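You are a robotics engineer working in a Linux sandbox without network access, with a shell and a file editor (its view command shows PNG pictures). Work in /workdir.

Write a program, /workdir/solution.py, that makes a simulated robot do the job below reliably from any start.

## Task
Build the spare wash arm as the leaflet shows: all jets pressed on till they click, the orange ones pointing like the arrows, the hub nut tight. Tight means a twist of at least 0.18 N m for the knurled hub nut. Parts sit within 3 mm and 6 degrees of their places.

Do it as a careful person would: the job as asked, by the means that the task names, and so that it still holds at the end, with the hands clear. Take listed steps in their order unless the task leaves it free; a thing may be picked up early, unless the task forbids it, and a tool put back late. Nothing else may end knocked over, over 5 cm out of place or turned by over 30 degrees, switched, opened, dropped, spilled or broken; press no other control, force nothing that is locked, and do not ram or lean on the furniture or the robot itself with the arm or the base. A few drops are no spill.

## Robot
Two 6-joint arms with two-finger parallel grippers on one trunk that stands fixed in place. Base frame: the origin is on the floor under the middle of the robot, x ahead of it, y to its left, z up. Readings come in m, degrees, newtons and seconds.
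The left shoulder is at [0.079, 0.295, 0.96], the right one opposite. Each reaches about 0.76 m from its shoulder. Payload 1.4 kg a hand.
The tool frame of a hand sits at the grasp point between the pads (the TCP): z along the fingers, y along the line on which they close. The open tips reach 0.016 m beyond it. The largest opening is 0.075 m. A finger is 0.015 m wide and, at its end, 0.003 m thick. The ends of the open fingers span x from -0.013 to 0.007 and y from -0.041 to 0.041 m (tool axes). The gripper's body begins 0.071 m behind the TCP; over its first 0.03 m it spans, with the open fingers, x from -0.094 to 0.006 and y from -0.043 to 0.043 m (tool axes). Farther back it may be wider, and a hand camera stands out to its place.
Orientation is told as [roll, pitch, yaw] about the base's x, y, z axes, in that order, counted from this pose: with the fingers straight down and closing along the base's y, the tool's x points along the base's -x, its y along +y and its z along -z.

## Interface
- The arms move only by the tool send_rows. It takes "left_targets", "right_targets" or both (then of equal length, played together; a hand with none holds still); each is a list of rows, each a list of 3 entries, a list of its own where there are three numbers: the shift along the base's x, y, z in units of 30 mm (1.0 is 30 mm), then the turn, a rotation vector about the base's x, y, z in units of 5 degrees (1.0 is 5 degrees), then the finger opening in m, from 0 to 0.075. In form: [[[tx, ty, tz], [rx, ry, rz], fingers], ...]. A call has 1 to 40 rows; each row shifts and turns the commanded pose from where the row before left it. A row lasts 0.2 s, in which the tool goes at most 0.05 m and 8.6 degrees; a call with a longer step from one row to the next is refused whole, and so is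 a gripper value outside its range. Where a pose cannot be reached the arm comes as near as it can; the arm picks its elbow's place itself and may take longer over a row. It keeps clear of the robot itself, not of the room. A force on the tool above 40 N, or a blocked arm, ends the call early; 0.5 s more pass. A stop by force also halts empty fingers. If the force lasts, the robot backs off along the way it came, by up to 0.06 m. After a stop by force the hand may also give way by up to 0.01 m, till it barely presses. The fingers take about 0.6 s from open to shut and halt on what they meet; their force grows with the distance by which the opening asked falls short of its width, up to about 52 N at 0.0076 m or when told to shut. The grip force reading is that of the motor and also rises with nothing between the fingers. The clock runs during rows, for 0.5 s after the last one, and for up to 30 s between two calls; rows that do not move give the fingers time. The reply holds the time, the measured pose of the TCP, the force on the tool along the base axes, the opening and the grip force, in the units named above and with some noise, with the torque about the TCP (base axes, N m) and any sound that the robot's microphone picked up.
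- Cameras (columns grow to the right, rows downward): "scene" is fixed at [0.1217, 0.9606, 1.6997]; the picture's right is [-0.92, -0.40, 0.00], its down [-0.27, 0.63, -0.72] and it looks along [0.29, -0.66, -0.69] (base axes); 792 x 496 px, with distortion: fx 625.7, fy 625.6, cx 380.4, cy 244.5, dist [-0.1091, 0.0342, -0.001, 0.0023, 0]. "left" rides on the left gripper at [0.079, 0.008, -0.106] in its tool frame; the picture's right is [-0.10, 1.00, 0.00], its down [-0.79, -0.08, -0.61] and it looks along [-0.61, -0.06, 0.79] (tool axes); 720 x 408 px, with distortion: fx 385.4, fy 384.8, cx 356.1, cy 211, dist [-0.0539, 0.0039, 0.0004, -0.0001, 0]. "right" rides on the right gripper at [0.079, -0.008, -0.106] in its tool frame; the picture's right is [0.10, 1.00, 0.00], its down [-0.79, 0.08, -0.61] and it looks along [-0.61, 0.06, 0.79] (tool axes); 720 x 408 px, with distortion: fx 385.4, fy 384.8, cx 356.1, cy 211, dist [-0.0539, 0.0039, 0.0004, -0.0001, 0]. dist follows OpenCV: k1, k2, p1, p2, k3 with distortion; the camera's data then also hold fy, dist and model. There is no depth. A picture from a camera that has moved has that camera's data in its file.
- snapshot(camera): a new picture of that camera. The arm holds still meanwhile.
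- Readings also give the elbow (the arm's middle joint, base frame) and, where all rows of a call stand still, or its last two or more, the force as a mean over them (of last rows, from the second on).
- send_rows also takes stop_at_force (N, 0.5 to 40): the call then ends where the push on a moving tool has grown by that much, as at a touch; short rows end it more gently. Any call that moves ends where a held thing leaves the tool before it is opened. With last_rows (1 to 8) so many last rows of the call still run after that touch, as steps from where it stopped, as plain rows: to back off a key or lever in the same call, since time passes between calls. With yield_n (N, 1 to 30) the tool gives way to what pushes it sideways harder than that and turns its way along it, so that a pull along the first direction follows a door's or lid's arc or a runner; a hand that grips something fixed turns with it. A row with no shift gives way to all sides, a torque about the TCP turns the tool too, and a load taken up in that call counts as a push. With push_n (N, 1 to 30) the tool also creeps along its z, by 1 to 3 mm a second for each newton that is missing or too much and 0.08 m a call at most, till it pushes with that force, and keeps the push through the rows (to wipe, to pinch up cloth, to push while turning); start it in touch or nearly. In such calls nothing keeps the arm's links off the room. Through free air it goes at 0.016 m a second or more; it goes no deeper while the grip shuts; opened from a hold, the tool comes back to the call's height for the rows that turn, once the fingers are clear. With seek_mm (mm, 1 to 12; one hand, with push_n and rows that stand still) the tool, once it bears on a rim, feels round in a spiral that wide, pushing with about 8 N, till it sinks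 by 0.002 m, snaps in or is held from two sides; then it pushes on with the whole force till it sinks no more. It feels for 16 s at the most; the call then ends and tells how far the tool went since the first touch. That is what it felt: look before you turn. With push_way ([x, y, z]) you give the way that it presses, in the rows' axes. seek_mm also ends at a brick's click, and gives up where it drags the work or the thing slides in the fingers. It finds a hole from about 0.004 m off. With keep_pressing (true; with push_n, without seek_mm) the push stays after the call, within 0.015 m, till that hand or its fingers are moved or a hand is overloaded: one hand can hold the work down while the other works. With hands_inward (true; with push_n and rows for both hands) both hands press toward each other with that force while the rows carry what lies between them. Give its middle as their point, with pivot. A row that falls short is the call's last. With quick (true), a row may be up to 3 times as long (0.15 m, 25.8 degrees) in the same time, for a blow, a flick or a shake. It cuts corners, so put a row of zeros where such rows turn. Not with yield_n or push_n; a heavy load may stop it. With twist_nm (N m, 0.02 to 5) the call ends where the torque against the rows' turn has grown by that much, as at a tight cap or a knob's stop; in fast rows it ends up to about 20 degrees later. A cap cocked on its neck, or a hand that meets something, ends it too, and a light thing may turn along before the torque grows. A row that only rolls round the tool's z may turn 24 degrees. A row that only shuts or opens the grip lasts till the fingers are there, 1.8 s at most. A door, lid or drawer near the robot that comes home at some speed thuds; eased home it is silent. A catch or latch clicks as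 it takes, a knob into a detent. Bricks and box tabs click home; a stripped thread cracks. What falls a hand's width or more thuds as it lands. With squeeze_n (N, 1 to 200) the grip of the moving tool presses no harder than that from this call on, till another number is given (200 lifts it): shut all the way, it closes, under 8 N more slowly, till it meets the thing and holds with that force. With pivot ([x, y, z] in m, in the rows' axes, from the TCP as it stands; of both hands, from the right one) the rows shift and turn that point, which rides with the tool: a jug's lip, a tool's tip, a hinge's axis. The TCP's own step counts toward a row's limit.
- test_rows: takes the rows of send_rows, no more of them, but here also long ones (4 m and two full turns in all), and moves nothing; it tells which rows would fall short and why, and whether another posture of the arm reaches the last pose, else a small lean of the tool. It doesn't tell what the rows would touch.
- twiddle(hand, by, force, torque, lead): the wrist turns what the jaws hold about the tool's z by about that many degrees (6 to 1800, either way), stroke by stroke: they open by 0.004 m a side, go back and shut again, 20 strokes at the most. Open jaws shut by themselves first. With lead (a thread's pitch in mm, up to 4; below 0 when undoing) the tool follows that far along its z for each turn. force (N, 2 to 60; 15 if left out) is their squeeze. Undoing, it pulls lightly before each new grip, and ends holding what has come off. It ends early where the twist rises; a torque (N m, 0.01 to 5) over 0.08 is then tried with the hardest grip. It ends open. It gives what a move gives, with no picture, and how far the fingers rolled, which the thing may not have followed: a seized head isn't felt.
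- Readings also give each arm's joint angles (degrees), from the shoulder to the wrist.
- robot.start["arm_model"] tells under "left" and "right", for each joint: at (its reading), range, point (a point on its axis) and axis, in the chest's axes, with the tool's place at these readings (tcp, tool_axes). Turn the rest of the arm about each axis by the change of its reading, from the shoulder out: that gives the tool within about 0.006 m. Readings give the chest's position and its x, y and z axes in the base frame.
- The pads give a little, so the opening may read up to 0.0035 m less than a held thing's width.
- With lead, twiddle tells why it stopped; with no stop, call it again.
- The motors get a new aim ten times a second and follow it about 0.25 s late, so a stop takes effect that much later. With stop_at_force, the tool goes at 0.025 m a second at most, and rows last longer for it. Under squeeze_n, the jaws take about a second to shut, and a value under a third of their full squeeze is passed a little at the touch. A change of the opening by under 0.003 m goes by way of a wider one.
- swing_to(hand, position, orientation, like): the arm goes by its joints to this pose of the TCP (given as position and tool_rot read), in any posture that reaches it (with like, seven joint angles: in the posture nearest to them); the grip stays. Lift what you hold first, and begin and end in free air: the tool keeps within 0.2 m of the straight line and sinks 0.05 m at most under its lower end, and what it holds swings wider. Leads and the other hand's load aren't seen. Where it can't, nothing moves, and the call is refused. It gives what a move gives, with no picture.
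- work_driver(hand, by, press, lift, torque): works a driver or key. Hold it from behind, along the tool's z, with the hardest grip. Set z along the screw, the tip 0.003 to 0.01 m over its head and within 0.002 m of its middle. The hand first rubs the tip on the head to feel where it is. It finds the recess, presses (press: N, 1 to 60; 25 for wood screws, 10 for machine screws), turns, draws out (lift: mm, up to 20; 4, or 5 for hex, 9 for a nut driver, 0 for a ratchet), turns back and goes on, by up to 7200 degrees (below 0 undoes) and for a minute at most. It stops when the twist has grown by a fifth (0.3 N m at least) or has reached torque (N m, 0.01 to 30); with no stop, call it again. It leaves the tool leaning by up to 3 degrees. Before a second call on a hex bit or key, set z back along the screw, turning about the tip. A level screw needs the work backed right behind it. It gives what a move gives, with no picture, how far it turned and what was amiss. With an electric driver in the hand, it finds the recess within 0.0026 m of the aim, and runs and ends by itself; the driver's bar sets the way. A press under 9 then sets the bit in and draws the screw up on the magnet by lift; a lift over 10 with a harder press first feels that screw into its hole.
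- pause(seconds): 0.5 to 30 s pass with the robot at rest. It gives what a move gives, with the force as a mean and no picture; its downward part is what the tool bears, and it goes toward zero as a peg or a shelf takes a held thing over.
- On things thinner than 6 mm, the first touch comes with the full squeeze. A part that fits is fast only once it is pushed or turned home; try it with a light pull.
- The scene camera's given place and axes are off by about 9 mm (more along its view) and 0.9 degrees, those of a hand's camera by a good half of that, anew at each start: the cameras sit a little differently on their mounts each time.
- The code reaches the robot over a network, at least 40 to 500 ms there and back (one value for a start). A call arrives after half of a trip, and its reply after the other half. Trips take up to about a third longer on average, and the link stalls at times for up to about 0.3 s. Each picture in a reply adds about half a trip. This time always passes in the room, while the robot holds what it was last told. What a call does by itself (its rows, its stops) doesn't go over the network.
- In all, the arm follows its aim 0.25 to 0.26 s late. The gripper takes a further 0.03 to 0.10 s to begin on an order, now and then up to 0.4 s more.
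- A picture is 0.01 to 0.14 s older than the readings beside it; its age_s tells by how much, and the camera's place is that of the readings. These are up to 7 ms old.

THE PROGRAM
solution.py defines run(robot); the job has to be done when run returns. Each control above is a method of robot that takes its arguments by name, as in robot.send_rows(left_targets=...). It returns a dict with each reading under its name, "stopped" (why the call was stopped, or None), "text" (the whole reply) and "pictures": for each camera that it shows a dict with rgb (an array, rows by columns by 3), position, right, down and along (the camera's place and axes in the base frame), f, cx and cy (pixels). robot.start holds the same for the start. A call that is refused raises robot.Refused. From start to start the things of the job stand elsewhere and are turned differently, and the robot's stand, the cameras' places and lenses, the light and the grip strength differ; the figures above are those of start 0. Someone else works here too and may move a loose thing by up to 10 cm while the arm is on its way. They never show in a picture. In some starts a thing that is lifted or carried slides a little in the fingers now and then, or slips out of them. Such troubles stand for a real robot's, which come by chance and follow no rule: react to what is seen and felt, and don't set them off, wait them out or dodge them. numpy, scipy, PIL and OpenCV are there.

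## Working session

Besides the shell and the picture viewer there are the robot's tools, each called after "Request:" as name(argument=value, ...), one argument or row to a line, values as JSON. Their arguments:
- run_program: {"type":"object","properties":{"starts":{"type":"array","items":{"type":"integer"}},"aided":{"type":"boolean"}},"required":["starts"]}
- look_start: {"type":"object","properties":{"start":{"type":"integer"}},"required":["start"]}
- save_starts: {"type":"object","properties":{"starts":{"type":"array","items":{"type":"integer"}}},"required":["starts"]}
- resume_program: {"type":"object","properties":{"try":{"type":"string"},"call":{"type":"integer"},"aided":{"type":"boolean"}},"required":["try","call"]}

Start 0 reads:
time_s: 0.0
left_position: [0.3177, 0.2281, 0.9686]
left_tool_rot: [-0.1, 1.1, -0.1]
left_ft_force: [-1.2, 0.8, -0.2]
left_wrist_torque: [0.01, 0.02, -0.03]
left_grip_width: 0.0752
left_finger_force: 0.1
left_joint angles: [13.2, 9.3, 0.0, 97.2, 74.5, 89.6, 13.1]
left_elbow: [0.1225, 0.2845, 1.2198]
right_position: [0.2943, -0.409, 0.9655]
right_tool_rot: [-0.8, 0.6, -0.3]
right_ft_force: [1.0, -0.8, -0.2]
right_wrist_torque: [-0.02, 0.01, 0.02]
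right_grip_width: 0.0747
right_finger_force: 0.1
right_joint angles: [-20.9, 6.2, 0.0, 101.5, 72.6, 90.9, -20.6]
right_elbow: [0.1029, -0.3179, 1.2173]
chest position: [0.0002, 0.0001, 0.96]
chest axes: [[1.0, 0.0004, 0.0], [-0.0004, 1.0, 0.0], [0.0, 0.0, 1.0]]
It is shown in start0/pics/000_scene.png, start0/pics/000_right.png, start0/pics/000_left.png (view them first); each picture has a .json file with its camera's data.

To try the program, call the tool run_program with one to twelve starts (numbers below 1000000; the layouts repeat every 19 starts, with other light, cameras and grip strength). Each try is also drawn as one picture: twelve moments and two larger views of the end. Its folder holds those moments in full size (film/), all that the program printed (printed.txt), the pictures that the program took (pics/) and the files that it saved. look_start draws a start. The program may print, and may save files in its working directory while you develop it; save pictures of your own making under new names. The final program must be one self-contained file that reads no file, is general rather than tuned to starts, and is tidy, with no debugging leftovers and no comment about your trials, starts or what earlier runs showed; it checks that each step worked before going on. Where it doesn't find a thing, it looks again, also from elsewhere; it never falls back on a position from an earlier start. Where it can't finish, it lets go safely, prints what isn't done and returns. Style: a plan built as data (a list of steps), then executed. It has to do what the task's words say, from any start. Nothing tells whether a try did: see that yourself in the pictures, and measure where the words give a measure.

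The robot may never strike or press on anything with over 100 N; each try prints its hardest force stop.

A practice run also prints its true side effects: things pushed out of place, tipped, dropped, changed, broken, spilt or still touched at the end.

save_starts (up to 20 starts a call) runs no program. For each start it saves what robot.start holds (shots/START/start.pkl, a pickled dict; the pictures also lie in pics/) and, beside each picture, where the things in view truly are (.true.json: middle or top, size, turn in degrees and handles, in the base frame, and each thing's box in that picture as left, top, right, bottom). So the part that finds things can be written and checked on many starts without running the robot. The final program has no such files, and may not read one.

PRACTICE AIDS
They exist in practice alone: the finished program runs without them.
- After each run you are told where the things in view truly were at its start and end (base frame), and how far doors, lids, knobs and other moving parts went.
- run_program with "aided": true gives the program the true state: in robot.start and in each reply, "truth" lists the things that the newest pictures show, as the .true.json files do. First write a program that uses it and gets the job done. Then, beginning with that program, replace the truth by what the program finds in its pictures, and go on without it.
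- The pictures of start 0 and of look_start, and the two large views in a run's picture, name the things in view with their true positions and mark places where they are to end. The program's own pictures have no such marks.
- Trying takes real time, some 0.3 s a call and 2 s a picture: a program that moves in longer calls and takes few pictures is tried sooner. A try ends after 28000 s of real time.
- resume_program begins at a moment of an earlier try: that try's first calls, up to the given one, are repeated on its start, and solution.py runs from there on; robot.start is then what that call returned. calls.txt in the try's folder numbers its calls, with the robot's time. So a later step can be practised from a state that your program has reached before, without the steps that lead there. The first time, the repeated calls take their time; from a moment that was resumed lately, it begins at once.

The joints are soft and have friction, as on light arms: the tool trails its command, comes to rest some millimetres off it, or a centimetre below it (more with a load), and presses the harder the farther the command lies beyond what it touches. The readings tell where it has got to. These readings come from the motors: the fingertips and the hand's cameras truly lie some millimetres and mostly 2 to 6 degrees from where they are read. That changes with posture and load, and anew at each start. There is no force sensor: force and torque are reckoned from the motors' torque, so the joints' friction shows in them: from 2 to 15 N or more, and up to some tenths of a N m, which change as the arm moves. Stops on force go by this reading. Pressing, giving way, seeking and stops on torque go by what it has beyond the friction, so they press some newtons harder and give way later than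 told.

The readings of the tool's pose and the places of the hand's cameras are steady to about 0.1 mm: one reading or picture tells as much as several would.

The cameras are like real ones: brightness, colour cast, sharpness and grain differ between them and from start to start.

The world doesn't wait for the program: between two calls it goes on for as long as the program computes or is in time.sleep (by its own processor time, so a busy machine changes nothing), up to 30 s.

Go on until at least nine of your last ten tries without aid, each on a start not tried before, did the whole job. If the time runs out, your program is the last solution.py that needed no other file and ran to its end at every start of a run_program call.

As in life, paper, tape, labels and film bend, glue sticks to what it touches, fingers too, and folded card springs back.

```bash
cd /workdir; ls -laR . | head -50; cat start0/pics/*.json; nproc; free -g; python3 -c "import cv2, scipy, numpy; print(cv2.__version__, scipy.__version__, numpy.__version__)"; pip list 2>/dev/null
```

```text
.:
total 16
drwxr-xr-x  4 agent agent 4096 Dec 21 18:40 .
drwxr-xr-x 22 root  root  4096 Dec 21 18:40 ..
drwxr-xr-x  2 agent agent 4096 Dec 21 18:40 pics
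drwxr-xr-x  3 agent agent 4096 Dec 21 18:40 start0

./pics:
total 8
drwxr-xr-x 2 agent agent 4096 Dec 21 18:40 .
drwxr-xr-x 4 agent agent 4096 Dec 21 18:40 ..

./start0:
total 12
drwxr-xr-x 3 agent agent 4096 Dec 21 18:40 .
drwxr-xr-x 4 agent agent 4096 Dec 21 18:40 ..
drwxr-xr-x 2 agent agent 4096 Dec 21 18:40 pics

./start0/pics:
total 1236
drwxr-xr-x 2 agent agent   4096 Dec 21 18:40 .
drwxr-xr-x 3 agent agent   4096 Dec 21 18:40 ..
-rw-r--r-- 1 agent agent    278 Jan  1  1970 000_left.json
-rw-r--r-- 1 agent agent 351887 Jan  1  1970 000_left.png
-rw-r--r-- 1 agent agent    278 Jan  1  1970 000_right.json
-rw-r--r-- 1 agent agent 353448 Jan  1  1970 000_right.png
-rw-r--r-- 1 agent agent    276 Jan  1  1970 000_scene.json
-rw-r--r-- 1 agent agent 534940 Jan  1  1970 000_scene.png
{"position": [0.2407, 0.2362, 1.0769], "right": [0.0978, 0.9952, -0.0059], "down": [0.7998, -0.0751, 0.5956], "along": [0.5923, -0.063, -0.8033], "f": 385.4, "cx": 356.1, "cy": 211.0, "fy": 384.8, "dist": [-0.0539, 0.0039, 0.0004, -0.0001, 0], "model": "radial", "age_s": 0.039}{"position": [0.2166, -0.4157, 1.0724], "right": [-0.093, 0.9955, -0.0143], "down": [0.7945, 0.0828, 0.6015], "along": [0.6001, 0.0446, -0.7987], "f": 385.4, "cx": 356.1, "cy": 211.0, "fy": 384.8, "dist": [-0.0539, 0.0039, 0.0004, -0.0001, 0], "model": "radial", "age_s": 0.031}{"position": [0.1217, 0.9606, 1.6997], "right": [-0.9175, -0.3977, 0.0], "down": [-0.2743, 0.633, -0.7239], "along": [0.2879, -0.6642, -0.6899], "f": 625.7, "cx": 380.4, "cy": 244.5, "fy": 625.6, "dist": [-0.1091, 0.0342, -0.001, 0.0023, 0], "model": "radial", "age_s": 0.038}2
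               total        used        free      shared  buff/cache   available
Mem:               3           0           3           0           0           3
Swap:              0           0           0
4.12.0 1.16.1 2.3.5
```

View /workdir/start0/pics/000_scene.png

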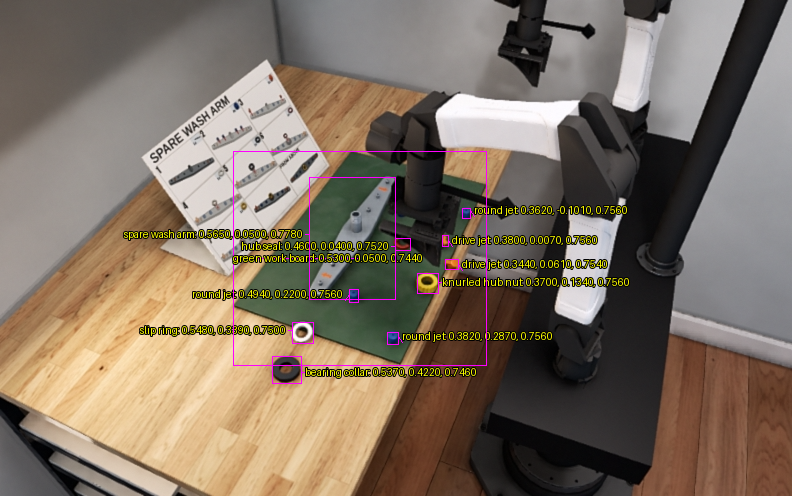

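View /workdir/start0/pics/000_right.png

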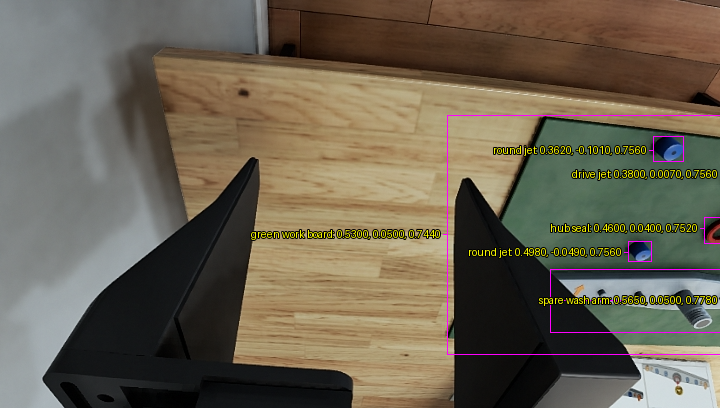

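View /workdir/start0/pics/000_left.png

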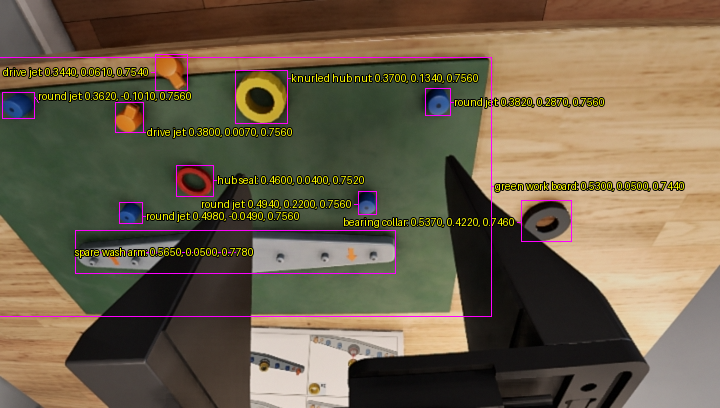

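Request:
save_starts(
  starts=[0,1,2,3,4,5,6,7,8,9,10,11,12,13,14,15,16,17,18],
)

```text
shots/0: start.pkl, pics/000_scene.true.json, pics/000_right.true.json, pics/000_left.true.json
shots/1: start.pkl, pics/000_scene.true.json, pics/000_right.true.json, pics/000_left.true.json
shots/2: start.pkl, pics/000_scene.true.json, pics/000_right.true.json, pics/000_left.true.json
shots/3: start.pkl, pics/000_scene.true.json, pics/000_right.true.json, pics/000_left.true.json
shots/4: start.pkl, pics/000_scene.true.json, pics/000_right.true.json, pics/000_left.true.json
shots/5: start.pkl, pics/000_scene.true.json, pics/000_right.true.json, pics/000_left.true.json
shots/6: start.pkl, pics/000_scene.true.json, pics/000_right.true.json, pics/000_left.true.json
shots/7: start.pkl, pics/000_scene.true.json, pics/000_right.true.json, pics/000_left.true.json
shots/8: start.pkl, pics/000_scene.true.json, pics/000_right.true.json, pics/000_left.true.json
shots/9: start.pkl, pics/000_scene.true.json, pics/000_right.true.json, pics/000_left.true.json
shots/10: start.pkl, pics/000_scene.true.json, pics/000_right.true.json, pics/000_left.true.json
shots/11: start.pkl, pics/000_scene.true.json, pics/000_right.true.json, pics/000_left.true.json
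shots/12: start.pkl, pics/000_scene.true.json, pics/000_right.true.json, pics/000_left.true.json
shots/13: start.pkl, pics/000_scene.true.json, pics/000_right.true.json, pics/000_left.true.json
shots/14: start.pkl, pics/000_scene.true.json, pics/000_right.true.json, pics/000_left.true.json
shots/15: start.pkl, pics/000_scene.true.json, pics/000_right.true.json, pics/000_left.true.json
shots/16: start.pkl, pics/000_scene.true.json, pics/000_right.true.json, pics/000_left.true.json
shots/17: start.pkl, pics/000_scene.true.json, pics/000_right.true.json, pics/000_left.true.json
shots/18: start.pkl, pics/000_scene.true.json, pics/000_right.true.json, pics/000_left.true.json
```

```bash
cd /workdir; ls -R shots/0; python3 -c "
import json,pickle,pprint
print(open('shots/0/pics/000_scene.true.json').read())
d=pickle.load(open('shots/0/start.pkl','rb'))
for k,v in d.items():
    if k=='pictures':
        for c,p in v.items():
            print(c,{a:(b if a!='rgb' else b.shape) for a,b in p.items()})
    else: pprint.pprint((k,v),width=200)
"
```

```text
shots/0:
pics
start.pkl

shots/0/pics:
000_left.json
000_left.png
000_left.true.json
000_right.json
000_right.png
000_right.true.json
000_scene.json
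000_scene.png
000_scene.true.json
{"time_s": 0.0, "things": [{"name": "drive jet", "centre": [0.38, 0.007, 0.756], "size": [0.019, 0.03, 0.016], "yaw": -131.0, "tilt": 0, "foot_top_z": [0.748, 0.764], "box": [442, 235, 448, 246]}, {"name": "slip ring", "centre": [0.548, 0.339, 0.75], "size": [0.04, 0.04, 0.008], "yaw": 109.0, "tilt": 17, "foot_top_z": [0.738, 0.761], "box": [292, 322, 313, 343]}, {"name": "bearing collar", "centre": [0.537, 0.422, 0.746], "size": [0.052, 0.052, 0.012], "yaw": 105.0, "tilt": 0, "foot_top_z": [0.74, 0.752], "box": [272, 356, 301, 383]}, {"name": "hub seal", "centre": [0.46, 0.04, 0.752], "size": [0.037, 0.037, 0.008], "yaw": -99.0, "tilt": 0, "foot_top_z": [0.748, 0.756], "box": [395, 238, 410, 250]}, {"name": "round jet", "centre": [0.494, 0.22, 0.756], "size": [0.019, 0.019, 0.016], "yaw": 46.0, "tilt": 0, "foot_top_z": [0.748, 0.764], "box": [349, 289, 358, 302]}, {"name": "round jet", "centre": [0.382, 0.287, 0.756], "size": [0.019, 0.019, 0.016], "yaw": 94.0, "tilt": 0, "foot_top_z": [0.748, 0.764], "box": [387, 332, 398, 344]}, {"name": "round jet", "centre": [0.498, -0.049, 0.756], "size": [0.019, 0.019, 0.016], "yaw": 63.0, "tilt": 0, "foot_top_z": [0.748, 0.764]}, {"name": "round jet", "centre": [0.362, -0.101, 0.756], "size": [0.019, 0.019, 0.016], "yaw": 6.0, "tilt": 0, "foot_top_z": [0.748, 0.764], "box": [462, 208, 470, 218]}, {"name": "drive jet", "centre": [0.344, 0.061, 0.754], "size": [0.019, 0.03, 0.016], "yaw": 113.0, "tilt": 32, "foot_top_z": [0.738, 0.77], "box": [445, 259, 458, 269]}, {"name": "knurled hub nut", "centre": [0.37, 0.134, 0.756], "size": [0.042, 0.042, 0.016], "yaw": -5.0, "tilt": 0, "foot_top_z": [0.748, 0.764], "box": [417, 273, 438, 293]}, {"name": "green work board", "centre": [0.53, 0.05, 0.744], "size":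 [0.56, 0.36, 0.008], "yaw": -90.0, "tilt": 0, "foot_top_z": [0.74, 0.748], "box": [233, 151, 486, 365]}, {"name": "spare wash arm", "centre": [0.565, 0.05, 0.778], "size": [0.4, 0.065, 0.06], "yaw": -90.0, "tilt": 0, "foot_top_z": [0.748, 0.808], "box": [309, 177, 395, 299]}]}
('stopped', None)
('text',
 'time_s: 0.0\n'
 'left_position: [0.3177, 0.2281, 0.9686]\n'
 'left_tool_rot: [-0.1, 1.1, -0.1]\n'
 'left_ft_force: [-1.2, 0.8, -0.2]\n'
 'left_wrist_torque: [0.01, 0.02, -0.03]\n'
 'left_grip_width: 0.0752\n'
 'left_finger_force: 0.1\n'
 'left_joint angles: [13.2, 9.3, 0.0, 97.2, 74.5, 89.6, 13.1]\n'
 'left_elbow: [0.1225, 0.2845, 1.2198]\n'
 'right_position: [0.2943, -0.409, 0.9655]\n'
 'right_tool_rot: [-0.8, 0.6, -0.3]\n'
 'right_ft_force: [1.0, -0.8, -0.2]\n'
 'right_wrist_torque: [-0.02, 0.01, 0.02]\n'
 'right_grip_width: 0.0747\n'
 'right_finger_force: 0.1\n'
 'right_joint angles: [-20.9, 6.2, 0.0, 101.5, 72.6, 90.9, -20.6]\n'
 'right_elbow: [0.1029, -0.3179, 1.2173]\n'
 'chest position: [0.0002, 0.0001, 0.96]\n'
 'chest axes: [[1.0, 0.0004, 0.0], [-0.0004, 1.0, 0.0], [0.0, 0.0, 1.0]]')
('time_s', 0.0)
('left_position', [0.3177, 0.2281, 0.9686])
('left_tool_rot', [-0.1, 1.1, -0.1])
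('left_ft_force', [-1.2, 0.8, -0.2])
('left_wrist_torque', [0.01, 0.02, -0.03])
('left_grip_width', 0.0752)
('left_finger_force', 0.1)
('left_joint angles', [13.2, 9.3, 0.0, 97.2, 74.5, 89.6, 13.1])
('left_elbow', [0.1225, 0.2845, 1.2198])
('right_position', [0.2943, -0.409, 0.9655])
('right_tool_rot', [-0.8, 0.6, -0.3])
('right_ft_force', [1.0, -0.8, -0.2])
('right_wrist_torque', [-0.02, 0.01, 0.02])
('right_grip_width', 0.0747)
('right_finger_force', 0.1)
('right_joint angles', [-20.9, 6.2, 0.0, 101.5, 72.6, 90.9, -20.6])
('right_elbow', [0.1029, -0.3179, 1.2173])
('chest position', [0.0002, 0.0001, 0.96])
('chest axes', [[1.0, 0.0004, 0.0], [-0.0004, 1.0, 0.0], [0.0, 0.0, 1.0]])
scene {'position': array([0.1217, 0.9606, 1.6997]), 'right': array([-0.9175, -0.3977,  0.    ]), 'down': array([-0.2743,  0.633 , -0.7239]), 'along': array([ 0.2879, -0.6642, -0.6899]), 'f': 625.7, 'cx': 380.4, 'cy': 244.5, 'fy': 625.6, 'dist': array([-0.1091,  0.0342, -0.001 ,  0.0023,  0.    ]), 'model': 'radial', 'age_s': 0.038, 'rgb': (496, 792, 3)}
right {'position': array([ 0.2166, -0.4157,  1.0724]), 'right': array([-0.093 ,  0.9955, -0.0143]), 'down': array([0.7945, 0.0828, 0.6015]), 'along': array([ 0.6001,  0.0446, -0.7987]), 'f': 385.4, 'cx': 356.1, 'cy': 211.0, 'fy': 384.8, 'dist': array([-0.0539,  0.0039,  0.0004, -0.0001,  0.    ]), 'model': 'radial', 'age_s': 0.031, 'rgb': (408, 720, 3)}
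left {'position': array([0.2407, 0.2362, 1.0769]), 'right': array([ 0.0978,  0.9952, -0.0059]), 'down': array([ 0.7998, -0.0751,  0.5956]), 'along': array([ 0.5923, -0.063 , -0.8033]), 'f': 385.4, 'cx': 356.1, 'cy': 211.0, 'fy': 384.8, 'dist': array([-0.0539,  0.0039,  0.0004, -0.0001,  0.    ]), 'model': 'radial', 'age_s': 0.039, 'rgb': (408, 720, 3)}
('arm_model',
 {'left': {'at': [13.25, 9.34, 0.0, 97.22, 74.5, 89.62, 13.15],
           'axis': [[0.0, 0.0, -1.0], [0.2292, 0.9734, 0.0], [0.0, 0.0, 0.0], [0.2292, 0.9734, 0.0], [0.2292, 0.9734, 0.0], [0.9732, -0.2291, -0.0185], [0.0195, 0.0023, 0.9998]],
           'point': [[0.06, 0.3, -0.0409], [0.0795, 0.2954, 0.0], [0.0795, 0.2954, 0.0], [0.1212, 0.2856, 0.2605], [0.3664, 0.2278, 0.2482], [0.4035, 0.2191, 0.1735], [0.3644, 0.2281, 0.1389]],
           'range': [[-148.0, 173.0], [-88.0, 118.0], [0.0, 0.0], [2.0, 175.0], [-88.0, 88.0], [2.0, 178.0], [-118.0, 118.0]],
           'slides': [False, False, False, False, False, False, False],
           'tcp': [0.3178, 0.2279, 0.0088],
           'tool_axes': [[-0.9998, 0.0018, 0.0195], [0.0017, 1.0, -0.0023], [-0.0195, -0.0023, -0.9998]]},
  'right': {'at': [-20.94, 6.16, 0.0, 101.49, 72.62, 90.95, -20.62],
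            'axis': [[0.0, 0.0, 1.0], [0.3574, 0.9339, 0.0], [0.0, 0.0, 0.0], [0.3574, 0.9339, 0.0], [0.3574, 0.9339, 0.0], [-0.9339, 0.3574, 0.0048], [-0.0104, -0.0138, -0.9999]],
            'point': [[0.06, -0.3, -0.0409],
                      [0.0787, -0.3071, 0.0],
                      [0.0787, -0.3071, 0.0],
                      [0.1052, -0.3173, 0.2625],
                      [0.3402, -0.4072, 0.2453],
                      [0.3767, -0.4212, 0.1712],
                      [0.3395, -0.4076, 0.1361]],
            'range': [[-148.0, 173.0], [-88.0, 118.0], [0.0, 0.0], [2.0, 175.0], [-88.0, 88.0], [2.0, 178.0], [-118.0, 118.0]],
            'slides': [False, False, False, False, False, False, False],
            'tcp': [0.2941, -0.4091, 0.0055],
            'tool_axes': [[-0.9999, 0.0057, 0.0103], [0.0056, 0.9999, -0.0138], [-0.0104, -0.0138, -0.9999]]}})
```

```bash
cd /workdir; python3 -c "
import json,pickle,pprint
for s in range(19):
    T={}
    for c in ['scene','left','right']:
        for t in json.load(open(f'shots/{s}/pics/000_{c}.true.json'))['things']:
            T[(t['name'],tuple(t['centre']))]=t
    d=pickle.load(open(f'shots/{s}/start.pkl','rb'))
    print('---',s,d['left_position'],d['right_position'],d['chest position'],d['pictures']['scene']['position'], d['pictures']['scene']['rgb'].shape, d['pictures']['left']['rgb'].shape,d['pictures']['left']['f'])
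    for k in sorted(T):
        t=T[k]; print('   ',t['name'],t['centre'],t['size'],t['yaw'],t['tilt'],t['foot_top_z'])
"
python3 -c "
import cv2,numpy as np
ims=[cv2.imread(f'/workdir/shots/{s}/pics/000_scene.png') for s in range(19)]
ims=[cv2.resize(i,(792,496)) for i in ims]
ims.append(ims[0]*0)
for k in range(5):
    cv2.imwrite(f'/tmp/m{k}.png',np.vstack([np.hstack(ims[4*k:4*k+2]),np.hstack(ims[4*k+2:4*k+4])]))
"
```

```text
--- 0 [0.3177, 0.2281, 0.9686] [0.2943, -0.409, 0.9655] [0.0002, 0.0001, 0.96] [0.1217 0.9606 1.6997] (496, 792, 3) (408, 720, 3) 385.4
    bearing collar [0.537, 0.422, 0.746] [0.052, 0.052, 0.012] 105.0 0 [0.74, 0.752]
    drive jet [0.344, 0.061, 0.754] [0.019, 0.03, 0.016] 113.0 32 [0.738, 0.77]
    drive jet [0.38, 0.007, 0.756] [0.019, 0.03, 0.016] -131.0 0 [0.748, 0.764]
    green work board [0.53, 0.05, 0.744] [0.56, 0.36, 0.008] -90.0 0 [0.74, 0.748]
    hub seal [0.46, 0.04, 0.752] [0.037, 0.037, 0.008] -99.0 0 [0.748, 0.756]
    knurled hub nut [0.37, 0.134, 0.756] [0.042, 0.042, 0.016] -5.0 0 [0.748, 0.764]
    round jet [0.362, -0.101, 0.756] [0.019, 0.019, 0.016] 6.0 0 [0.748, 0.764]
    round jet [0.382, 0.287, 0.756] [0.019, 0.019, 0.016] 94.0 0 [0.748, 0.764]
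    round jet [0.494, 0.22, 0.756] [0.019, 0.019, 0.016] 46.0 0 [0.748, 0.764]
    round jet [0.498, -0.049, 0.756] [0.019, 0.019, 0.016] 63.0 0 [0.748, 0.764]
    slip ring [0.548, 0.339, 0.75] [0.04, 0.04, 0.008] 109.0 17 [0.738, 0.761]
    spare wash arm [0.565, 0.05, 0.778] [0.4, 0.065, 0.06] -90.0 0 [0.748, 0.808]
--- 1 [0.2737, 0.448, 1.0127] [0.2999, -0.1465, 0.9689] [-0.0, 0.0001, 0.9601] [ 0.3618 -0.2573  1.7923] (496, 792, 3) (408, 720, 3) 385.4
    bearing collar [0.491, 0.108, 0.754] [0.052, 0.052, 0.012] -83.0 0 [0.748, 0.76]
    drive jet [0.386, 0.209, 0.756] [0.019, 0.03, 0.016] -176.0 0 [0.748, 0.764]
    drive jet [0.536, -0.385, 0.748] [0.019, 0.03, 0.016] -149.0 0 [0.74, 0.756]
    green work board [0.53, -0.05, 0.744] [0.56, 0.36, 0.008] -90.0 0 [0.74, 0.748]
    hub seal [0.449, -0.325, 0.752] [0.037, 0.037, 0.008] 162.0 0 [0.748, 0.756]
    knurled hub nut [0.36, -0.321, 0.756] [0.042, 0.042, 0.016] 44.0 0 [0.748, 0.764]
    round jet [0.473, -0.162, 0.756] [0.019, 0.019, 0.016] 88.0 0 [0.748, 0.764]
    round jet [0.505, -0.097, 0.756] [0.019, 0.019, 0.016] -102.0 0 [0.748, 0.764]
    round jet [0.534, 0.242, 0.749] [0.019, 0.019, 0.016] -177.0 90 [0.738, 0.761]
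    round jet [0.564, -0.328, 0.756] [0.019, 0.019, 0.016] 115.0 0 [0.748, 0.764]
    slip ring [0.369, 0.07, 0.752] [0.04, 0.04, 0.008] 112.0 0 [0.748, 0.756]
    spare wash arm [0.565, -0.05, 0.778] [0.4, 0.065, 0.06] -90.0 0 [0.748, 0.808]
--- 2 [0.3006, 0.1462, 0.998] [0.3129, -0.1121, 0.9689] [-0.0, 0.0001, 0.9601] [0.0078 0.6197 1.3704] (496, 792, 3) (408, 720, 3) 385.4
    bearing collar [0.527, 0.288, 0.752] [0.052, 0.052, 0.012] -36.0 14 [0.737, 0.767]
    drive jet [0.413, 0.227, 0.756] [0.019, 0.03, 0.016] 71.0 0 [0.748, 0.764]
    drive jet [0.514, -0.122, 0.756] [0.019, 0.03, 0.016] 122.0 0 [0.748, 0.764]
    green work board [0.58, 0.0, 0.744] [0.56, 0.36, 0.008] -90.0 0 [0.74, 0.748]
    hub seal [0.444, 0.042, 0.752] [0.037, 0.037, 0.008] -93.0 0 [0.748, 0.756]
    knurled hub nut [0.526, 0.061, 0.756] [0.042, 0.042, 0.016] 1.0 0 [0.748, 0.764]
    round jet [0.388, 0.03, 0.751] [0.019, 0.019, 0.016] -50.0 26 [0.738, 0.764]
    round jet [0.416, -0.331, 0.748] [0.019, 0.019, 0.016] -54.0 0 [0.74, 0.756]
    round jet [0.423, -0.231, 0.756] [0.019, 0.019, 0.016] -164.0 0 [0.748, 0.764]
    round jet [0.461, 0.266, 0.756] [0.019, 0.019, 0.016] -100.0 0 [0.748, 0.764]
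    slip ring [0.467, 0.116, 0.752] [0.04, 0.04, 0.008] 89.0 0 [0.748, 0.756]
    spare wash arm [0.615, 0.0, 0.778] [0.4, 0.065, 0.06] -90.0 0 [0.748, 0.808]
--- 3 [0.3167, 0.1126, 0.9691] [0.2565, -0.4712, 0.9662] [0.0001, -0.0001, 0.9599] [ 0.3107 -0.3695  1.7296] (496, 792, 3) (408, 720, 3) 385.4
    bearing collar [0.422, -0.046, 0.754] [0.052, 0.052, 0.012] 32.0 0 [0.748, 0.76]
    drive jet [0.39, 0.057, 0.756] [0.019, 0.03, 0.016] 14.0 0 [0.748, 0.764]
    drive jet [0.581, -0.258, 0.756] [0.019, 0.03, 0.016] -42.0 0 [0.748, 0.764]
    green work board [0.53, 0.0, 0.744] [0.56, 0.36, 0.008] -90.0 0 [0.74, 0.748]
    hub seal [0.531, 0.263, 0.752] [0.037, 0.037, 0.008] -148.0 0 [0.748, 0.756]
    knurled hub nut [0.411, -0.265, 0.756] [0.042, 0.042, 0.016] 113.0 0 [0.748, 0.764]
    round jet [0.361, -0.02, 0.756] [0.019, 0.019, 0.016] -171.0 0 [0.748, 0.764]
    round jet [0.432, 0.213, 0.756] [0.019, 0.019, 0.016] 48.0 0 [0.748, 0.764]
    round jet [0.45, 0.138, 0.756] [0.019, 0.019, 0.016] 121.0 0 [0.748, 0.764]
    round jet [0.609, -0.358, 0.748] [0.019, 0.019, 0.016] -152.0 0 [0.74, 0.756]
    slip ring [0.353, 0.14, 0.752] [0.04, 0.04, 0.008] -105.0 0 [0.748, 0.756]
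    spare wash arm [0.565, 0.0, 0.778] [0.4, 0.065, 0.06] -90.0 0 [0.748, 0.808]
--- 4 [0.2938, 0.1599, 1.0086] [0.3178, -0.0986, 0.969] [-0.0002, 0.0, 0.96] [-0.0041  0.8742  1.7594] (496, 792, 3) (408, 720, 3) 385.4
    bearing collar [0.4, 0.07, 0.754] [0.052, 0.052, 0.012] -90.0 0 [0.748, 0.76]
    drive jet [0.324, 0.096, 0.756] [0.019, 0.03, 0.016] 21.0 0 [0.748, 0.764]
    drive jet [0.443, 0.165, 0.756] [0.019, 0.03, 0.016] 58.0 0 [0.748, 0.764]
    green work board [0.48, 0.05, 0.744] [0.56, 0.36, 0.008] -90.0 0 [0.74, 0.748]
    hub seal [0.441, -0.056, 0.752] [0.037, 0.037, 0.008] -165.0 0 [0.748, 0.756]
    knurled hub nut [0.308, -0.023, 0.756] [0.042, 0.042, 0.016] 101.0 0 [0.748, 0.764]
    round jet [0.327, -0.074, 0.756] [0.019, 0.019, 0.016] -27.0 0 [0.748, 0.764]
    round jet [0.328, 0.029, 0.756] [0.019, 0.019, 0.016] -178.0 0 [0.748, 0.764]
    round jet [0.391, -0.027, 0.756] [0.019, 0.019, 0.016] -137.0 0 [0.748, 0.764]
    round jet [0.526, 0.312, 0.756] [0.019, 0.019, 0.016] -80.0 0 [0.748, 0.764]
    slip ring [0.36, 0.306, 0.752] [0.04, 0.04, 0.008] -46.0 0 [0.748, 0.756]
    spare wash arm [0.515, 0.05, 0.778] [0.4, 0.065, 0.06] -90.0 0 [0.748, 0.808]
--- 5 [0.3382, 0.2021, 0.9691] [0.2845, -0.4278, 0.9663] [-0.0, -0.0, 0.9598] [ 0.2413 -0.2444  1.8335] (496, 792, 3) (408, 720, 3) 385.4
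    bearing collar [0.526, 0.111, 0.754] [0.052, 0.052, 0.012] -156.0 0 [0.748, 0.76]
    drive jet [0.417, 0.015, 0.756] [0.019, 0.03, 0.016] 35.0 0 [0.748, 0.764]
    drive jet [0.537, -0.133, 0.756] [0.019, 0.03, 0.016] 23.0 0 [0.748, 0.764]
    green work board [0.58, 0.05, 0.744] [0.56, 0.36, 0.008] -90.0 0 [0.74, 0.748]
    hub seal [0.628, -0.204, 0.752] [0.037, 0.037, 0.008] -75.0 0 [0.748, 0.756]
    knurled hub nut [0.413, -0.068, 0.756] [0.042, 0.042, 0.016] -55.0 0 [0.748, 0.764]
    round jet [0.416, 0.302, 0.756] [0.019, 0.019, 0.016] -108.0 0 [0.748, 0.764]
    round jet [0.421, -0.211, 0.756] [0.019, 0.019, 0.016] 9.0 0 [0.748, 0.764]
    round jet [0.425, 0.12, 0.756] [0.019, 0.019, 0.016] -161.0 0 [0.748, 0.764]
    round jet [0.493, 0.205, 0.756] [0.019, 0.019, 0.016] -34.0 0 [0.748, 0.764]
    slip ring [0.545, 0.222, 0.752] [0.04, 0.04, 0.008] -13.0 0 [0.748, 0.756]
    spare wash arm [0.615, 0.05, 0.778] [0.4, 0.065, 0.06] -90.0 0 [0.748, 0.808]
--- 6 [0.3451, 0.1953, 0.9688] [0.2884, -0.4191, 0.965] [0.0, -0.0, 0.96] [0.118  0.6653 1.3722] (496, 792, 3) (408, 720, 3) 385.4
    bearing collar [0.386, 0.316, 0.754] [0.052, 0.052, 0.012] -16.0 0 [0.748, 0.76]
    drive jet [0.325, 0.166, 0.756] [0.019, 0.03, 0.016] 170.0 0 [0.748, 0.764]
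    drive jet [0.335, -0.121, 0.756] [0.019, 0.03, 0.016] -64.0 0 [0.748, 0.764]
    green work board [0.48, 0.05, 0.744] [0.56, 0.36, 0.008] -90.0 0 [0.74, 0.748]
    hub seal [0.375, -0.002, 0.752] [0.037, 0.037, 0.008] -90.0 0 [0.748, 0.756]
    knurled hub nut [0.375, -0.07, 0.756] [0.042, 0.042, 0.016] -90.0 0 [0.748, 0.764]
    round jet [0.322, -0.044, 0.756] [0.019, 0.019, 0.016] 90.0 0 [0.748, 0.764]
    round jet [0.325, 0.048, 0.756] [0.019, 0.019, 0.016] 1.0 0 [0.748, 0.764]
    round jet [0.434, 0.011, 0.756] [0.019, 0.019, 0.016] -126.0 0 [0.748, 0.764]
    round jet [0.523, -0.22, 0.756] [0.019, 0.019, 0.016] 27.0 0 [0.748, 0.764]
    slip ring [0.447, 0.217, 0.752] [0.04, 0.04, 0.008] 9.0 0 [0.748, 0.756]
    spare wash arm [0.515, 0.05, 0.778] [0.4, 0.065, 0.06] -90.0 0 [0.748, 0.808]
--- 7 [0.3009, 0.3984, 0.9671] [0.3073, -0.2847, 1.0173] [-0.0001, 0.0002, 0.9599] [0.3817 0.0668 1.8415] (496, 792, 3) (408, 720, 3) 385.4
    bearing collar [0.419, -0.123, 0.754] [0.052, 0.052, 0.012] -74.0 0 [0.748, 0.76]
    drive jet [0.453, -0.361, 0.756] [0.019, 0.03, 0.016] -47.0 0 [0.748, 0.764]
    drive jet [0.534, -0.03, 0.756] [0.019, 0.03, 0.016] -98.0 0 [0.748, 0.764]
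    green work board [0.58, -0.1, 0.744] [0.56, 0.36, 0.008] -90.0 0 [0.74, 0.748]
    hub seal [0.397, -0.28, 0.751] [0.037, 0.037, 0.008] -79.0 25 [0.738, 0.764]
    knurled hub nut [0.538, -0.205, 0.756] [0.042, 0.042, 0.016] -164.0 0 [0.748, 0.764]
    round jet [0.493, -0.459, 0.748] [0.019, 0.019, 0.016] -18.0 0 [0.74, 0.756]
    round jet [0.499, 0.149, 0.756] [0.019, 0.019, 0.016] 95.0 0 [0.748, 0.764]
    round jet [0.504, -0.132, 0.756] [0.019, 0.019, 0.016] -148.0 0 [0.748, 0.764]
    round jet [0.547, 0.23, 0.748] [0.019, 0.019, 0.016] -131.0 0 [0.74, 0.756]
    slip ring [0.413, 0.001, 0.752] [0.04, 0.04, 0.008] 116.0 0 [0.748, 0.756]
    spare wash arm [0.615, -0.1, 0.778] [0.4, 0.065, 0.06] -90.0 0 [0.748, 0.808]
--- 8 [0.3675, 0.2239, 0.969] [0.2716, -0.4505, 0.9669] [0.0001, -0.0, 0.9601] [0.3125 0.0499 1.8653] (496, 792, 3) (408, 720, 3) 385.4
    bearing collar [0.521, -0.223, 0.746] [0.052, 0.052, 0.012] -72.0 0 [0.74, 0.752]
    drive jet [0.508, -0.084, 0.756] [0.019, 0.03, 0.016] 8.0 0 [0.748, 0.764]
    drive jet [0.544, 0.165, 0.756] [0.019, 0.03, 0.016] -71.0 0 [0.748, 0.764]
    green work board [0.58, 0.1, 0.744] [0.56, 0.36, 0.008] -90.0 0 [0.74, 0.748]
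    hub seal [0.441, 0.017, 0.752] [0.037, 0.037, 0.008] -161.0 0 [0.748, 0.756]
    knurled hub nut [0.468, 0.122, 0.756] [0.042, 0.042, 0.016] -130.0 0 [0.748, 0.764]
    round jet [0.391, 0.25, 0.749] [0.019, 0.019, 0.016] -87.0 90 [0.736, 0.763]
    round jet [0.468, -0.085, 0.756] [0.019, 0.019, 0.016] 116.0 0 [0.748, 0.764]
    round jet [0.522, 0.008, 0.756] [0.019, 0.019, 0.016] -103.0 0 [0.748, 0.764]
    round jet [0.544, 0.21, 0.756] [0.019, 0.019, 0.016] -97.0 0 [0.748, 0.764]
    slip ring [0.556, 0.425, 0.744] [0.04, 0.04, 0.008] -105.0 0 [0.74, 0.748]
    spare wash arm [0.615, 0.1, 0.778] [0.4, 0.065, 0.06] -90.0 0 [0.748, 0.808]
--- 9 [0.309, 0.247, 1.003] [0.2731, -0.0207, 0.9695] [-0.0, 0.0002, 0.96] [0.1432 0.7558 1.4487] (496, 792, 3) (408, 720, 3) 385.4
    bearing collar [0.369, 0.398, 0.746] [0.052, 0.052, 0.012] -11.0 0 [0.74, 0.752]
    drive jet [0.428, 0.394, 0.748] [0.019, 0.03, 0.016] 179.0 0 [0.74, 0.756]
    drive jet [0.449, 0.03, 0.756] [0.019, 0.03, 0.016] -71.0 0 [0.748, 0.764]
    green work board [0.48, 0.05, 0.744] [0.56, 0.36, 0.008] -90.0 0 [0.74, 0.748]
    hub seal [0.437, 0.156, 0.752] [0.037, 0.037, 0.008] 91.0 0 [0.748, 0.756]
    knurled hub nut [0.361, -0.26, 0.748] [0.042, 0.042, 0.016] -71.0 0 [0.74, 0.756]
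    round jet [0.302, -0.119, 0.756] [0.019, 0.019, 0.016] 145.0 0 [0.748, 0.764]
    round jet [0.326, -0.202, 0.756] [0.019, 0.019, 0.016] 166.0 0 [0.748, 0.764]
    round jet [0.372, 0.297, 0.756] [0.019, 0.019, 0.016] 87.0 0 [0.748, 0.764]
    round jet [0.392, -0.022, 0.756] [0.019, 0.019, 0.016] 131.0 0 [0.748, 0.764]
    slip ring [0.321, 0.001, 0.752] [0.04, 0.04, 0.008] 172.0 0 [0.748, 0.756]
    spare wash arm [0.515, 0.05, 0.778] [0.4, 0.065, 0.06] -90.0 0 [0.748, 0.808]
--- 10 [0.3365, 0.2082, 0.9687] [0.2871, -0.4216, 0.9655] [-0.0001, 0.0001, 0.96] [0.1462 0.691  1.3905] (496, 792, 3) (408, 720, 3) 385.4
    bearing collar [0.372, 0.288, 0.754] [0.052, 0.052, 0.012] 164.0 0 [0.748, 0.76]
    drive jet [0.336, 0.095, 0.748] [0.019, 0.03, 0.016] -23.0 0 [0.74, 0.756]
    drive jet [0.385, -0.18, 0.756] [0.019, 0.03, 0.016] -130.0 0 [0.748, 0.764]
    green work board [0.53, 0.05, 0.744] [0.56, 0.36, 0.008] -90.0 0 [0.74, 0.748]
    hub seal [0.399, 0.034, 0.752] [0.037, 0.037, 0.008] 31.0 0 [0.748, 0.756]
    knurled hub nut [0.382, -0.237, 0.754] [0.042, 0.042, 0.016] -1.0 18 [0.74, 0.768]
    round jet [0.398, -0.115, 0.756] [0.019, 0.019, 0.016] -89.0 0 [0.748, 0.764]
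    round jet [0.506, -0.053, 0.756] [0.019, 0.019, 0.016] -179.0 0 [0.748, 0.764]
    round jet [0.513, 0.293, 0.756] [0.019, 0.019, 0.016] -70.0 0 [0.748, 0.764]
    round jet [0.564, 0.389, 0.748] [0.019, 0.019, 0.016] -155.0 0 [0.74, 0.756]
    slip ring [0.361, 0.17, 0.752] [0.04, 0.04, 0.008] 141.0 0 [0.748, 0.756]
    spare wash arm [0.565, 0.05, 0.778] [0.4, 0.065, 0.06] -90.0 0 [0.748, 0.808]
--- 11 [0.2653, 0.456, 0.9678] [0.2591, -0.4706, 0.9877] [0.0, -0.0002, 0.96] [ 0.1954 -0.5403  1.692 ] (496, 792, 3) (408, 720, 3) 385.4
    bearing collar [0.465, -0.035, 0.754] [0.052, 0.052, 0.012] 16.0 0 [0.748, 0.76]
    drive jet [0.48, 0.044, 0.756] [0.019, 0.03, 0.016] -59.0 0 [0.748, 0.764]
    drive jet [0.51, -0.295, 0.756] [0.019, 0.03, 0.016] 145.0 0 [0.748, 0.764]
    hub seal [0.65, -0.294, 0.752] [0.037, 0.037, 0.008] -148.0 0 [0.748, 0.756]
    knurled hub nut [0.582, -0.252, 0.756] [0.042, 0.042, 0.016] 135.0 0 [0.748, 0.764]
    round jet [0.455, -0.108, 0.756] [0.019, 0.019, 0.016] 120.0 0 [0.748, 0.764]
    round jet [0.463, 0.202, 0.756] [0.019, 0.019, 0.016] -129.0 0 [0.748, 0.764]
    round jet [0.545, 0.195, 0.756] [0.019, 0.019, 0.016] 25.0 0 [0.748, 0.764]
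    round jet [0.603, 0.032, 0.756] [0.019, 0.019, 0.016] -97.0 0 [0.748, 0.764]
    slip ring [0.639, 0.232, 0.751] [0.04, 0.04, 0.008] -81.0 23 [0.739, 0.764]
--- 12 [0.2873, 0.4198, 0.9657] [0.2274, -0.4984, 1.0187] [-0.0002, -0.0001, 0.96] [0.203  0.449  1.7088] (496, 792, 3) (408, 720, 3) 385.4
    bearing collar [0.361, -0.226, 0.754] [0.052, 0.052, 0.012] -178.0 0 [0.748, 0.76]
    drive jet [0.469, 0.274, 0.756] [0.019, 0.03, 0.016] -180.0 0 [0.748, 0.764]
    drive jet [0.552, -0.309, 0.748] [0.019, 0.03, 0.016] 96.0 0 [0.74, 0.756]
    hub seal [0.43, -0.335, 0.744] [0.037, 0.037, 0.008] -78.0 0 [0.74, 0.748]
    knurled hub nut [0.489, -0.017, 0.756] [0.042, 0.042, 0.016] 93.0 0 [0.748, 0.764]
    round jet [0.359, -0.028, 0.756] [0.019, 0.019, 0.016] -89.0 0 [0.748, 0.764]
    round jet [0.432, 0.255, 0.756] [0.019, 0.019, 0.016] -4.0 0 [0.748, 0.764]
    round jet [0.469, -0.099, 0.756] [0.019, 0.019, 0.016] 162.0 0 [0.748, 0.764]
    round jet [0.528, -0.265, 0.756] [0.019, 0.019, 0.016] -101.0 0 [0.748, 0.764]
    slip ring [0.488, 0.094, 0.752] [0.04, 0.04, 0.008] -81.0 0 [0.748, 0.756]
--- 13 [0.3365, 0.2057, 0.9693] [0.2922, -0.4145, 0.9667] [0.0001, 0.0001, 0.9601] [ 0.0904 -0.4419  1.7027] (496, 792, 3) (408, 720, 3) 385.4
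    bearing collar [0.411, 0.135, 0.754] [0.052, 0.052, 0.012] -9.0 0 [0.748, 0.76]
    drive jet [0.388, 0.015, 0.756] [0.019, 0.03, 0.016] 137.0 0 [0.748, 0.764]
    drive jet [0.505, 0.28, 0.756] [0.019, 0.03, 0.016] -65.0 0 [0.748, 0.764]
    green work board [0.48, 0.05, 0.744] [0.56, 0.36, 0.008] -90.0 0 [0.74, 0.748]
    hub seal [0.305, -0.027, 0.752] [0.037, 0.037, 0.008] 81.0 0 [0.748, 0.756]
    knurled hub nut [0.307, -0.229, 0.754] [0.042, 0.042, 0.016] -14.0 19 [0.738, 0.77]
    round jet [0.324, 0.071, 0.756] [0.019, 0.019, 0.016] -19.0 0 [0.748, 0.764]
    round jet [0.381, 0.37, 0.748] [0.019, 0.019, 0.016] 65.0 0 [0.74, 0.756]
    round jet [0.431, -0.05, 0.756] [0.019, 0.019, 0.016] 112.0 0 [0.748, 0.764]
    round jet [0.528, -0.242, 0.748] [0.019, 0.019, 0.016] -59.0 0 [0.74, 0.756]
    slip ring [0.331, 0.123, 0.752] [0.04, 0.04, 0.008] -5.0 0 [0.748, 0.756]
    spare wash arm [0.515, 0.05, 0.778] [0.4, 0.065, 0.06] -90.0 0 [0.748, 0.808]
--- 14 [0.291, 0.158, 1.0224] [0.2836, -0.4285, 0.9659] [-0.0, -0.0001, 0.9599] [0.3404 0.786  1.4087] (496, 792, 3) (408, 720, 3) 385.4
    bearing collar [0.509, 0.385, 0.746] [0.052, 0.052, 0.012] 1.0 0 [0.74, 0.752]
    drive jet [0.437, 0.244, 0.756] [0.019, 0.03, 0.016] 56.0 0 [0.748, 0.764]
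    drive jet [0.51, -0.163, 0.756] [0.019, 0.03, 0.016] 81.0 0 [0.748, 0.764]
    green work board [0.58, 0.05, 0.744] [0.56, 0.36, 0.008] -90.0 0 [0.74, 0.748]
    hub seal [0.421, 0.02, 0.752] [0.037, 0.037, 0.008] 71.0 0 [0.748, 0.756]
    knurled hub nut [0.556, -0.287, 0.748] [0.042, 0.042, 0.016] -78.0 0 [0.74, 0.756]
    round jet [0.416, 0.349, 0.749] [0.019, 0.019, 0.016] -1.0 90 [0.738, 0.761]
    round jet [0.439, 0.167, 0.756] [0.019, 0.019, 0.016] 1.0 0 [0.748, 0.764]
    round jet [0.591, -0.209, 0.756] [0.019, 0.019, 0.016] -147.0 0 [0.748, 0.764]
    round jet [0.635, -0.2, 0.756] [0.019, 0.019, 0.016] -161.0 0 [0.748, 0.764]
    slip ring [0.526, 0.185, 0.752] [0.04, 0.04, 0.008] -14.0 0 [0.748, 0.756]
    spare wash arm [0.615, 0.05, 0.778] [0.4, 0.065, 0.06] -90.0 0 [0.748, 0.808]
--- 15 [0.2648, 0.0721, 0.9694] [0.3458, -0.2491, 0.9684] [0.0, 0.0002, 0.9602] [0.4488 0.6217 1.435 ] (496, 792, 3) (408, 720, 3) 385.4
    bearing collar [0.421, -0.102, 0.754] [0.052, 0.052, 0.012] -49.0 0 [0.748, 0.76]
    drive jet [0.479, -0.358, 0.748] [0.019, 0.03, 0.016] 167.0 0 [0.74, 0.756]
    drive jet [0.501, 0.241, 0.756] [0.019, 0.03, 0.016] 151.0 0 [0.748, 0.764]
    green work board [0.48, 0.0, 0.744] [0.56, 0.36, 0.008] -90.0 0 [0.74, 0.748]
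    hub seal [0.34, -0.052, 0.752] [0.037, 0.037, 0.008] -114.0 0 [0.748, 0.756]
    knurled hub nut [0.319, -0.124, 0.756] [0.042, 0.042, 0.016] 104.0 0 [0.748, 0.764]
    round jet [0.302, 0.265, 0.756] [0.019, 0.019, 0.016] 33.0 0 [0.748, 0.764]
    round jet [0.388, -0.262, 0.756] [0.019, 0.019, 0.016] 119.0 0 [0.748, 0.764]
    round jet [0.433, -0.303, 0.749] [0.019, 0.019, 0.016] 178.0 90 [0.736, 0.763]
    round jet [0.434, -0.015, 0.756] [0.019, 0.019, 0.016] 166.0 0 [0.748, 0.764]
    slip ring [0.334, 0.037, 0.752] [0.04, 0.04, 0.008] -163.0 0 [0.748, 0.756]
    spare wash arm [0.515, 0.0, 0.778] [0.4, 0.065, 0.06] -90.0 0 [0.748, 0.808]
--- 16 [0.2465, 0.4835, 0.9672] [0.3125, -0.1295, 0.9736] [-0.0002, -0.0, 0.9599] [0.3045 0.6409 1.6257] (496, 792, 3) (408, 720, 3) 385.4
    bearing collar [0.473, 0.069, 0.754] [0.052, 0.052, 0.012] -9.0 0 [0.748, 0.76]
    drive jet [0.466, -0.194, 0.756] [0.019, 0.03, 0.016] 86.0 0 [0.748, 0.764]
    drive jet [0.636, 0.241, 0.756] [0.019, 0.03, 0.016] -133.0 0 [0.748, 0.764]
    green work board [0.63, 0.0, 0.744] [0.56, 0.36, 0.008] -90.0 0 [0.74, 0.748]
    hub seal [0.511, 0.184, 0.752] [0.037, 0.037, 0.008] 127.0 0 [0.748, 0.756]
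    knurled hub nut [0.589, -0.286, 0.754] [0.042, 0.042, 0.016] 165.0 20 [0.738, 0.771]
    round jet [0.457, 0.005, 0.756] [0.019, 0.019, 0.016] -52.0 0 [0.748, 0.764]
    round jet [0.476, 0.132, 0.756] [0.019, 0.019, 0.016] 84.0 0 [0.748, 0.764]
    round jet [0.555, 0.057, 0.756] [0.019, 0.019, 0.016] -148.0 0 [0.748, 0.764]
    round jet [0.589, 0.298, 0.748] [0.019, 0.019, 0.016] -60.0 0 [0.74, 0.756]
    slip ring [0.541, 0.352, 0.744] [0.04, 0.04, 0.008] 159.0 0 [0.74, 0.748]
    spare wash arm [0.665, 0.0, 0.778] [0.4, 0.065, 0.06] -90.0 0 [0.748, 0.808]
--- 17 [0.2051, 0.5145, 0.9678] [0.3, -0.399, 0.9656] [0.0, -0.0002, 0.9599] [0.231  0.8312 1.4702] (496, 792, 3) (408, 720, 3) 385.4
    bearing collar [0.408, 0.065, 0.754] [0.052, 0.052, 0.012] -16.0 0 [0.748, 0.76]
    drive jet [0.408, 0.35, 0.756] [0.019, 0.03, 0.016] -178.0 0 [0.748, 0.764]
    drive jet [0.571, -0.139, 0.756] [0.019, 0.03, 0.016] -163.0 0 [0.748, 0.764]
    hub seal [0.447, 0.179, 0.752] [0.037, 0.037, 0.008] 155.0 0 [0.748, 0.756]
    knurled hub nut [0.489, -0.057, 0.756] [0.042, 0.042, 0.016] 31.0 0 [0.748, 0.764]
    round jet [0.413, 0.125, 0.756] [0.019, 0.019, 0.016] 133.0 0 [0.748, 0.764]
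    round jet [0.446, -0.172, 0.756] [0.019, 0.019, 0.016] -39.0 0 [0.748, 0.764]
    round jet [0.451, 0.349, 0.756] [0.019, 0.019, 0.016] 110.0 0 [0.748, 0.764]
    round jet [0.553, -0.007, 0.756] [0.019, 0.019, 0.016] -172.0 0 [0.748, 0.764]
    slip ring [0.551, 0.428, 0.744] [0.04, 0.04, 0.008] 114.0 0 [0.74, 0.748]
--- 18 [0.3213, 0.0989, 0.9689] [0.3131, -0.2397, 0.9686] [0.0, 0.0001, 0.96] [0.2131 0.7036 1.2181] (496, 792, 3) (408, 720, 3) 385.4
    bearing collar [0.429, -0.03, 0.754] [0.052, 0.052, 0.012] 135.0 0 [0.748, 0.76]
    drive jet [0.382, -0.207, 0.756] [0.019, 0.03, 0.016] 147.0 0 [0.748, 0.764]
    drive jet [0.509, 0.054, 0.756] [0.019, 0.03, 0.016] -178.0 0 [0.748, 0.764]
    green work board [0.53, -0.05, 0.744] [0.56, 0.36, 0.008] -90.0 0 [0.74, 0.748]
    hub seal [0.537, -0.329, 0.752] [0.037, 0.037, 0.008] 151.0 0 [0.748, 0.756]
    knurled hub nut [0.363, -0.114, 0.756] [0.042, 0.042, 0.016] -69.0 0 [0.748, 0.764]
    round jet [0.376, -0.382, 0.748] [0.019, 0.019, 0.016] -92.0 0 [0.74, 0.756]
    round jet [0.408, 0.152, 0.756] [0.019, 0.019, 0.016] -54.0 0 [0.748, 0.764]
    round jet [0.431, -0.202, 0.756] [0.019, 0.019, 0.016] 54.0 0 [0.748, 0.764]
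    round jet [0.449, 0.184, 0.756] [0.019, 0.019, 0.016] -11.0 0 [0.748, 0.764]
    slip ring [0.356, 0.127, 0.752] [0.04, 0.04, 0.008] -10.0 0 [0.748, 0.756]
    spare wash arm [0.565, -0.05, 0.778] [0.4, 0.065, 0.06] -90.0 0 [0.748, 0.808]
```

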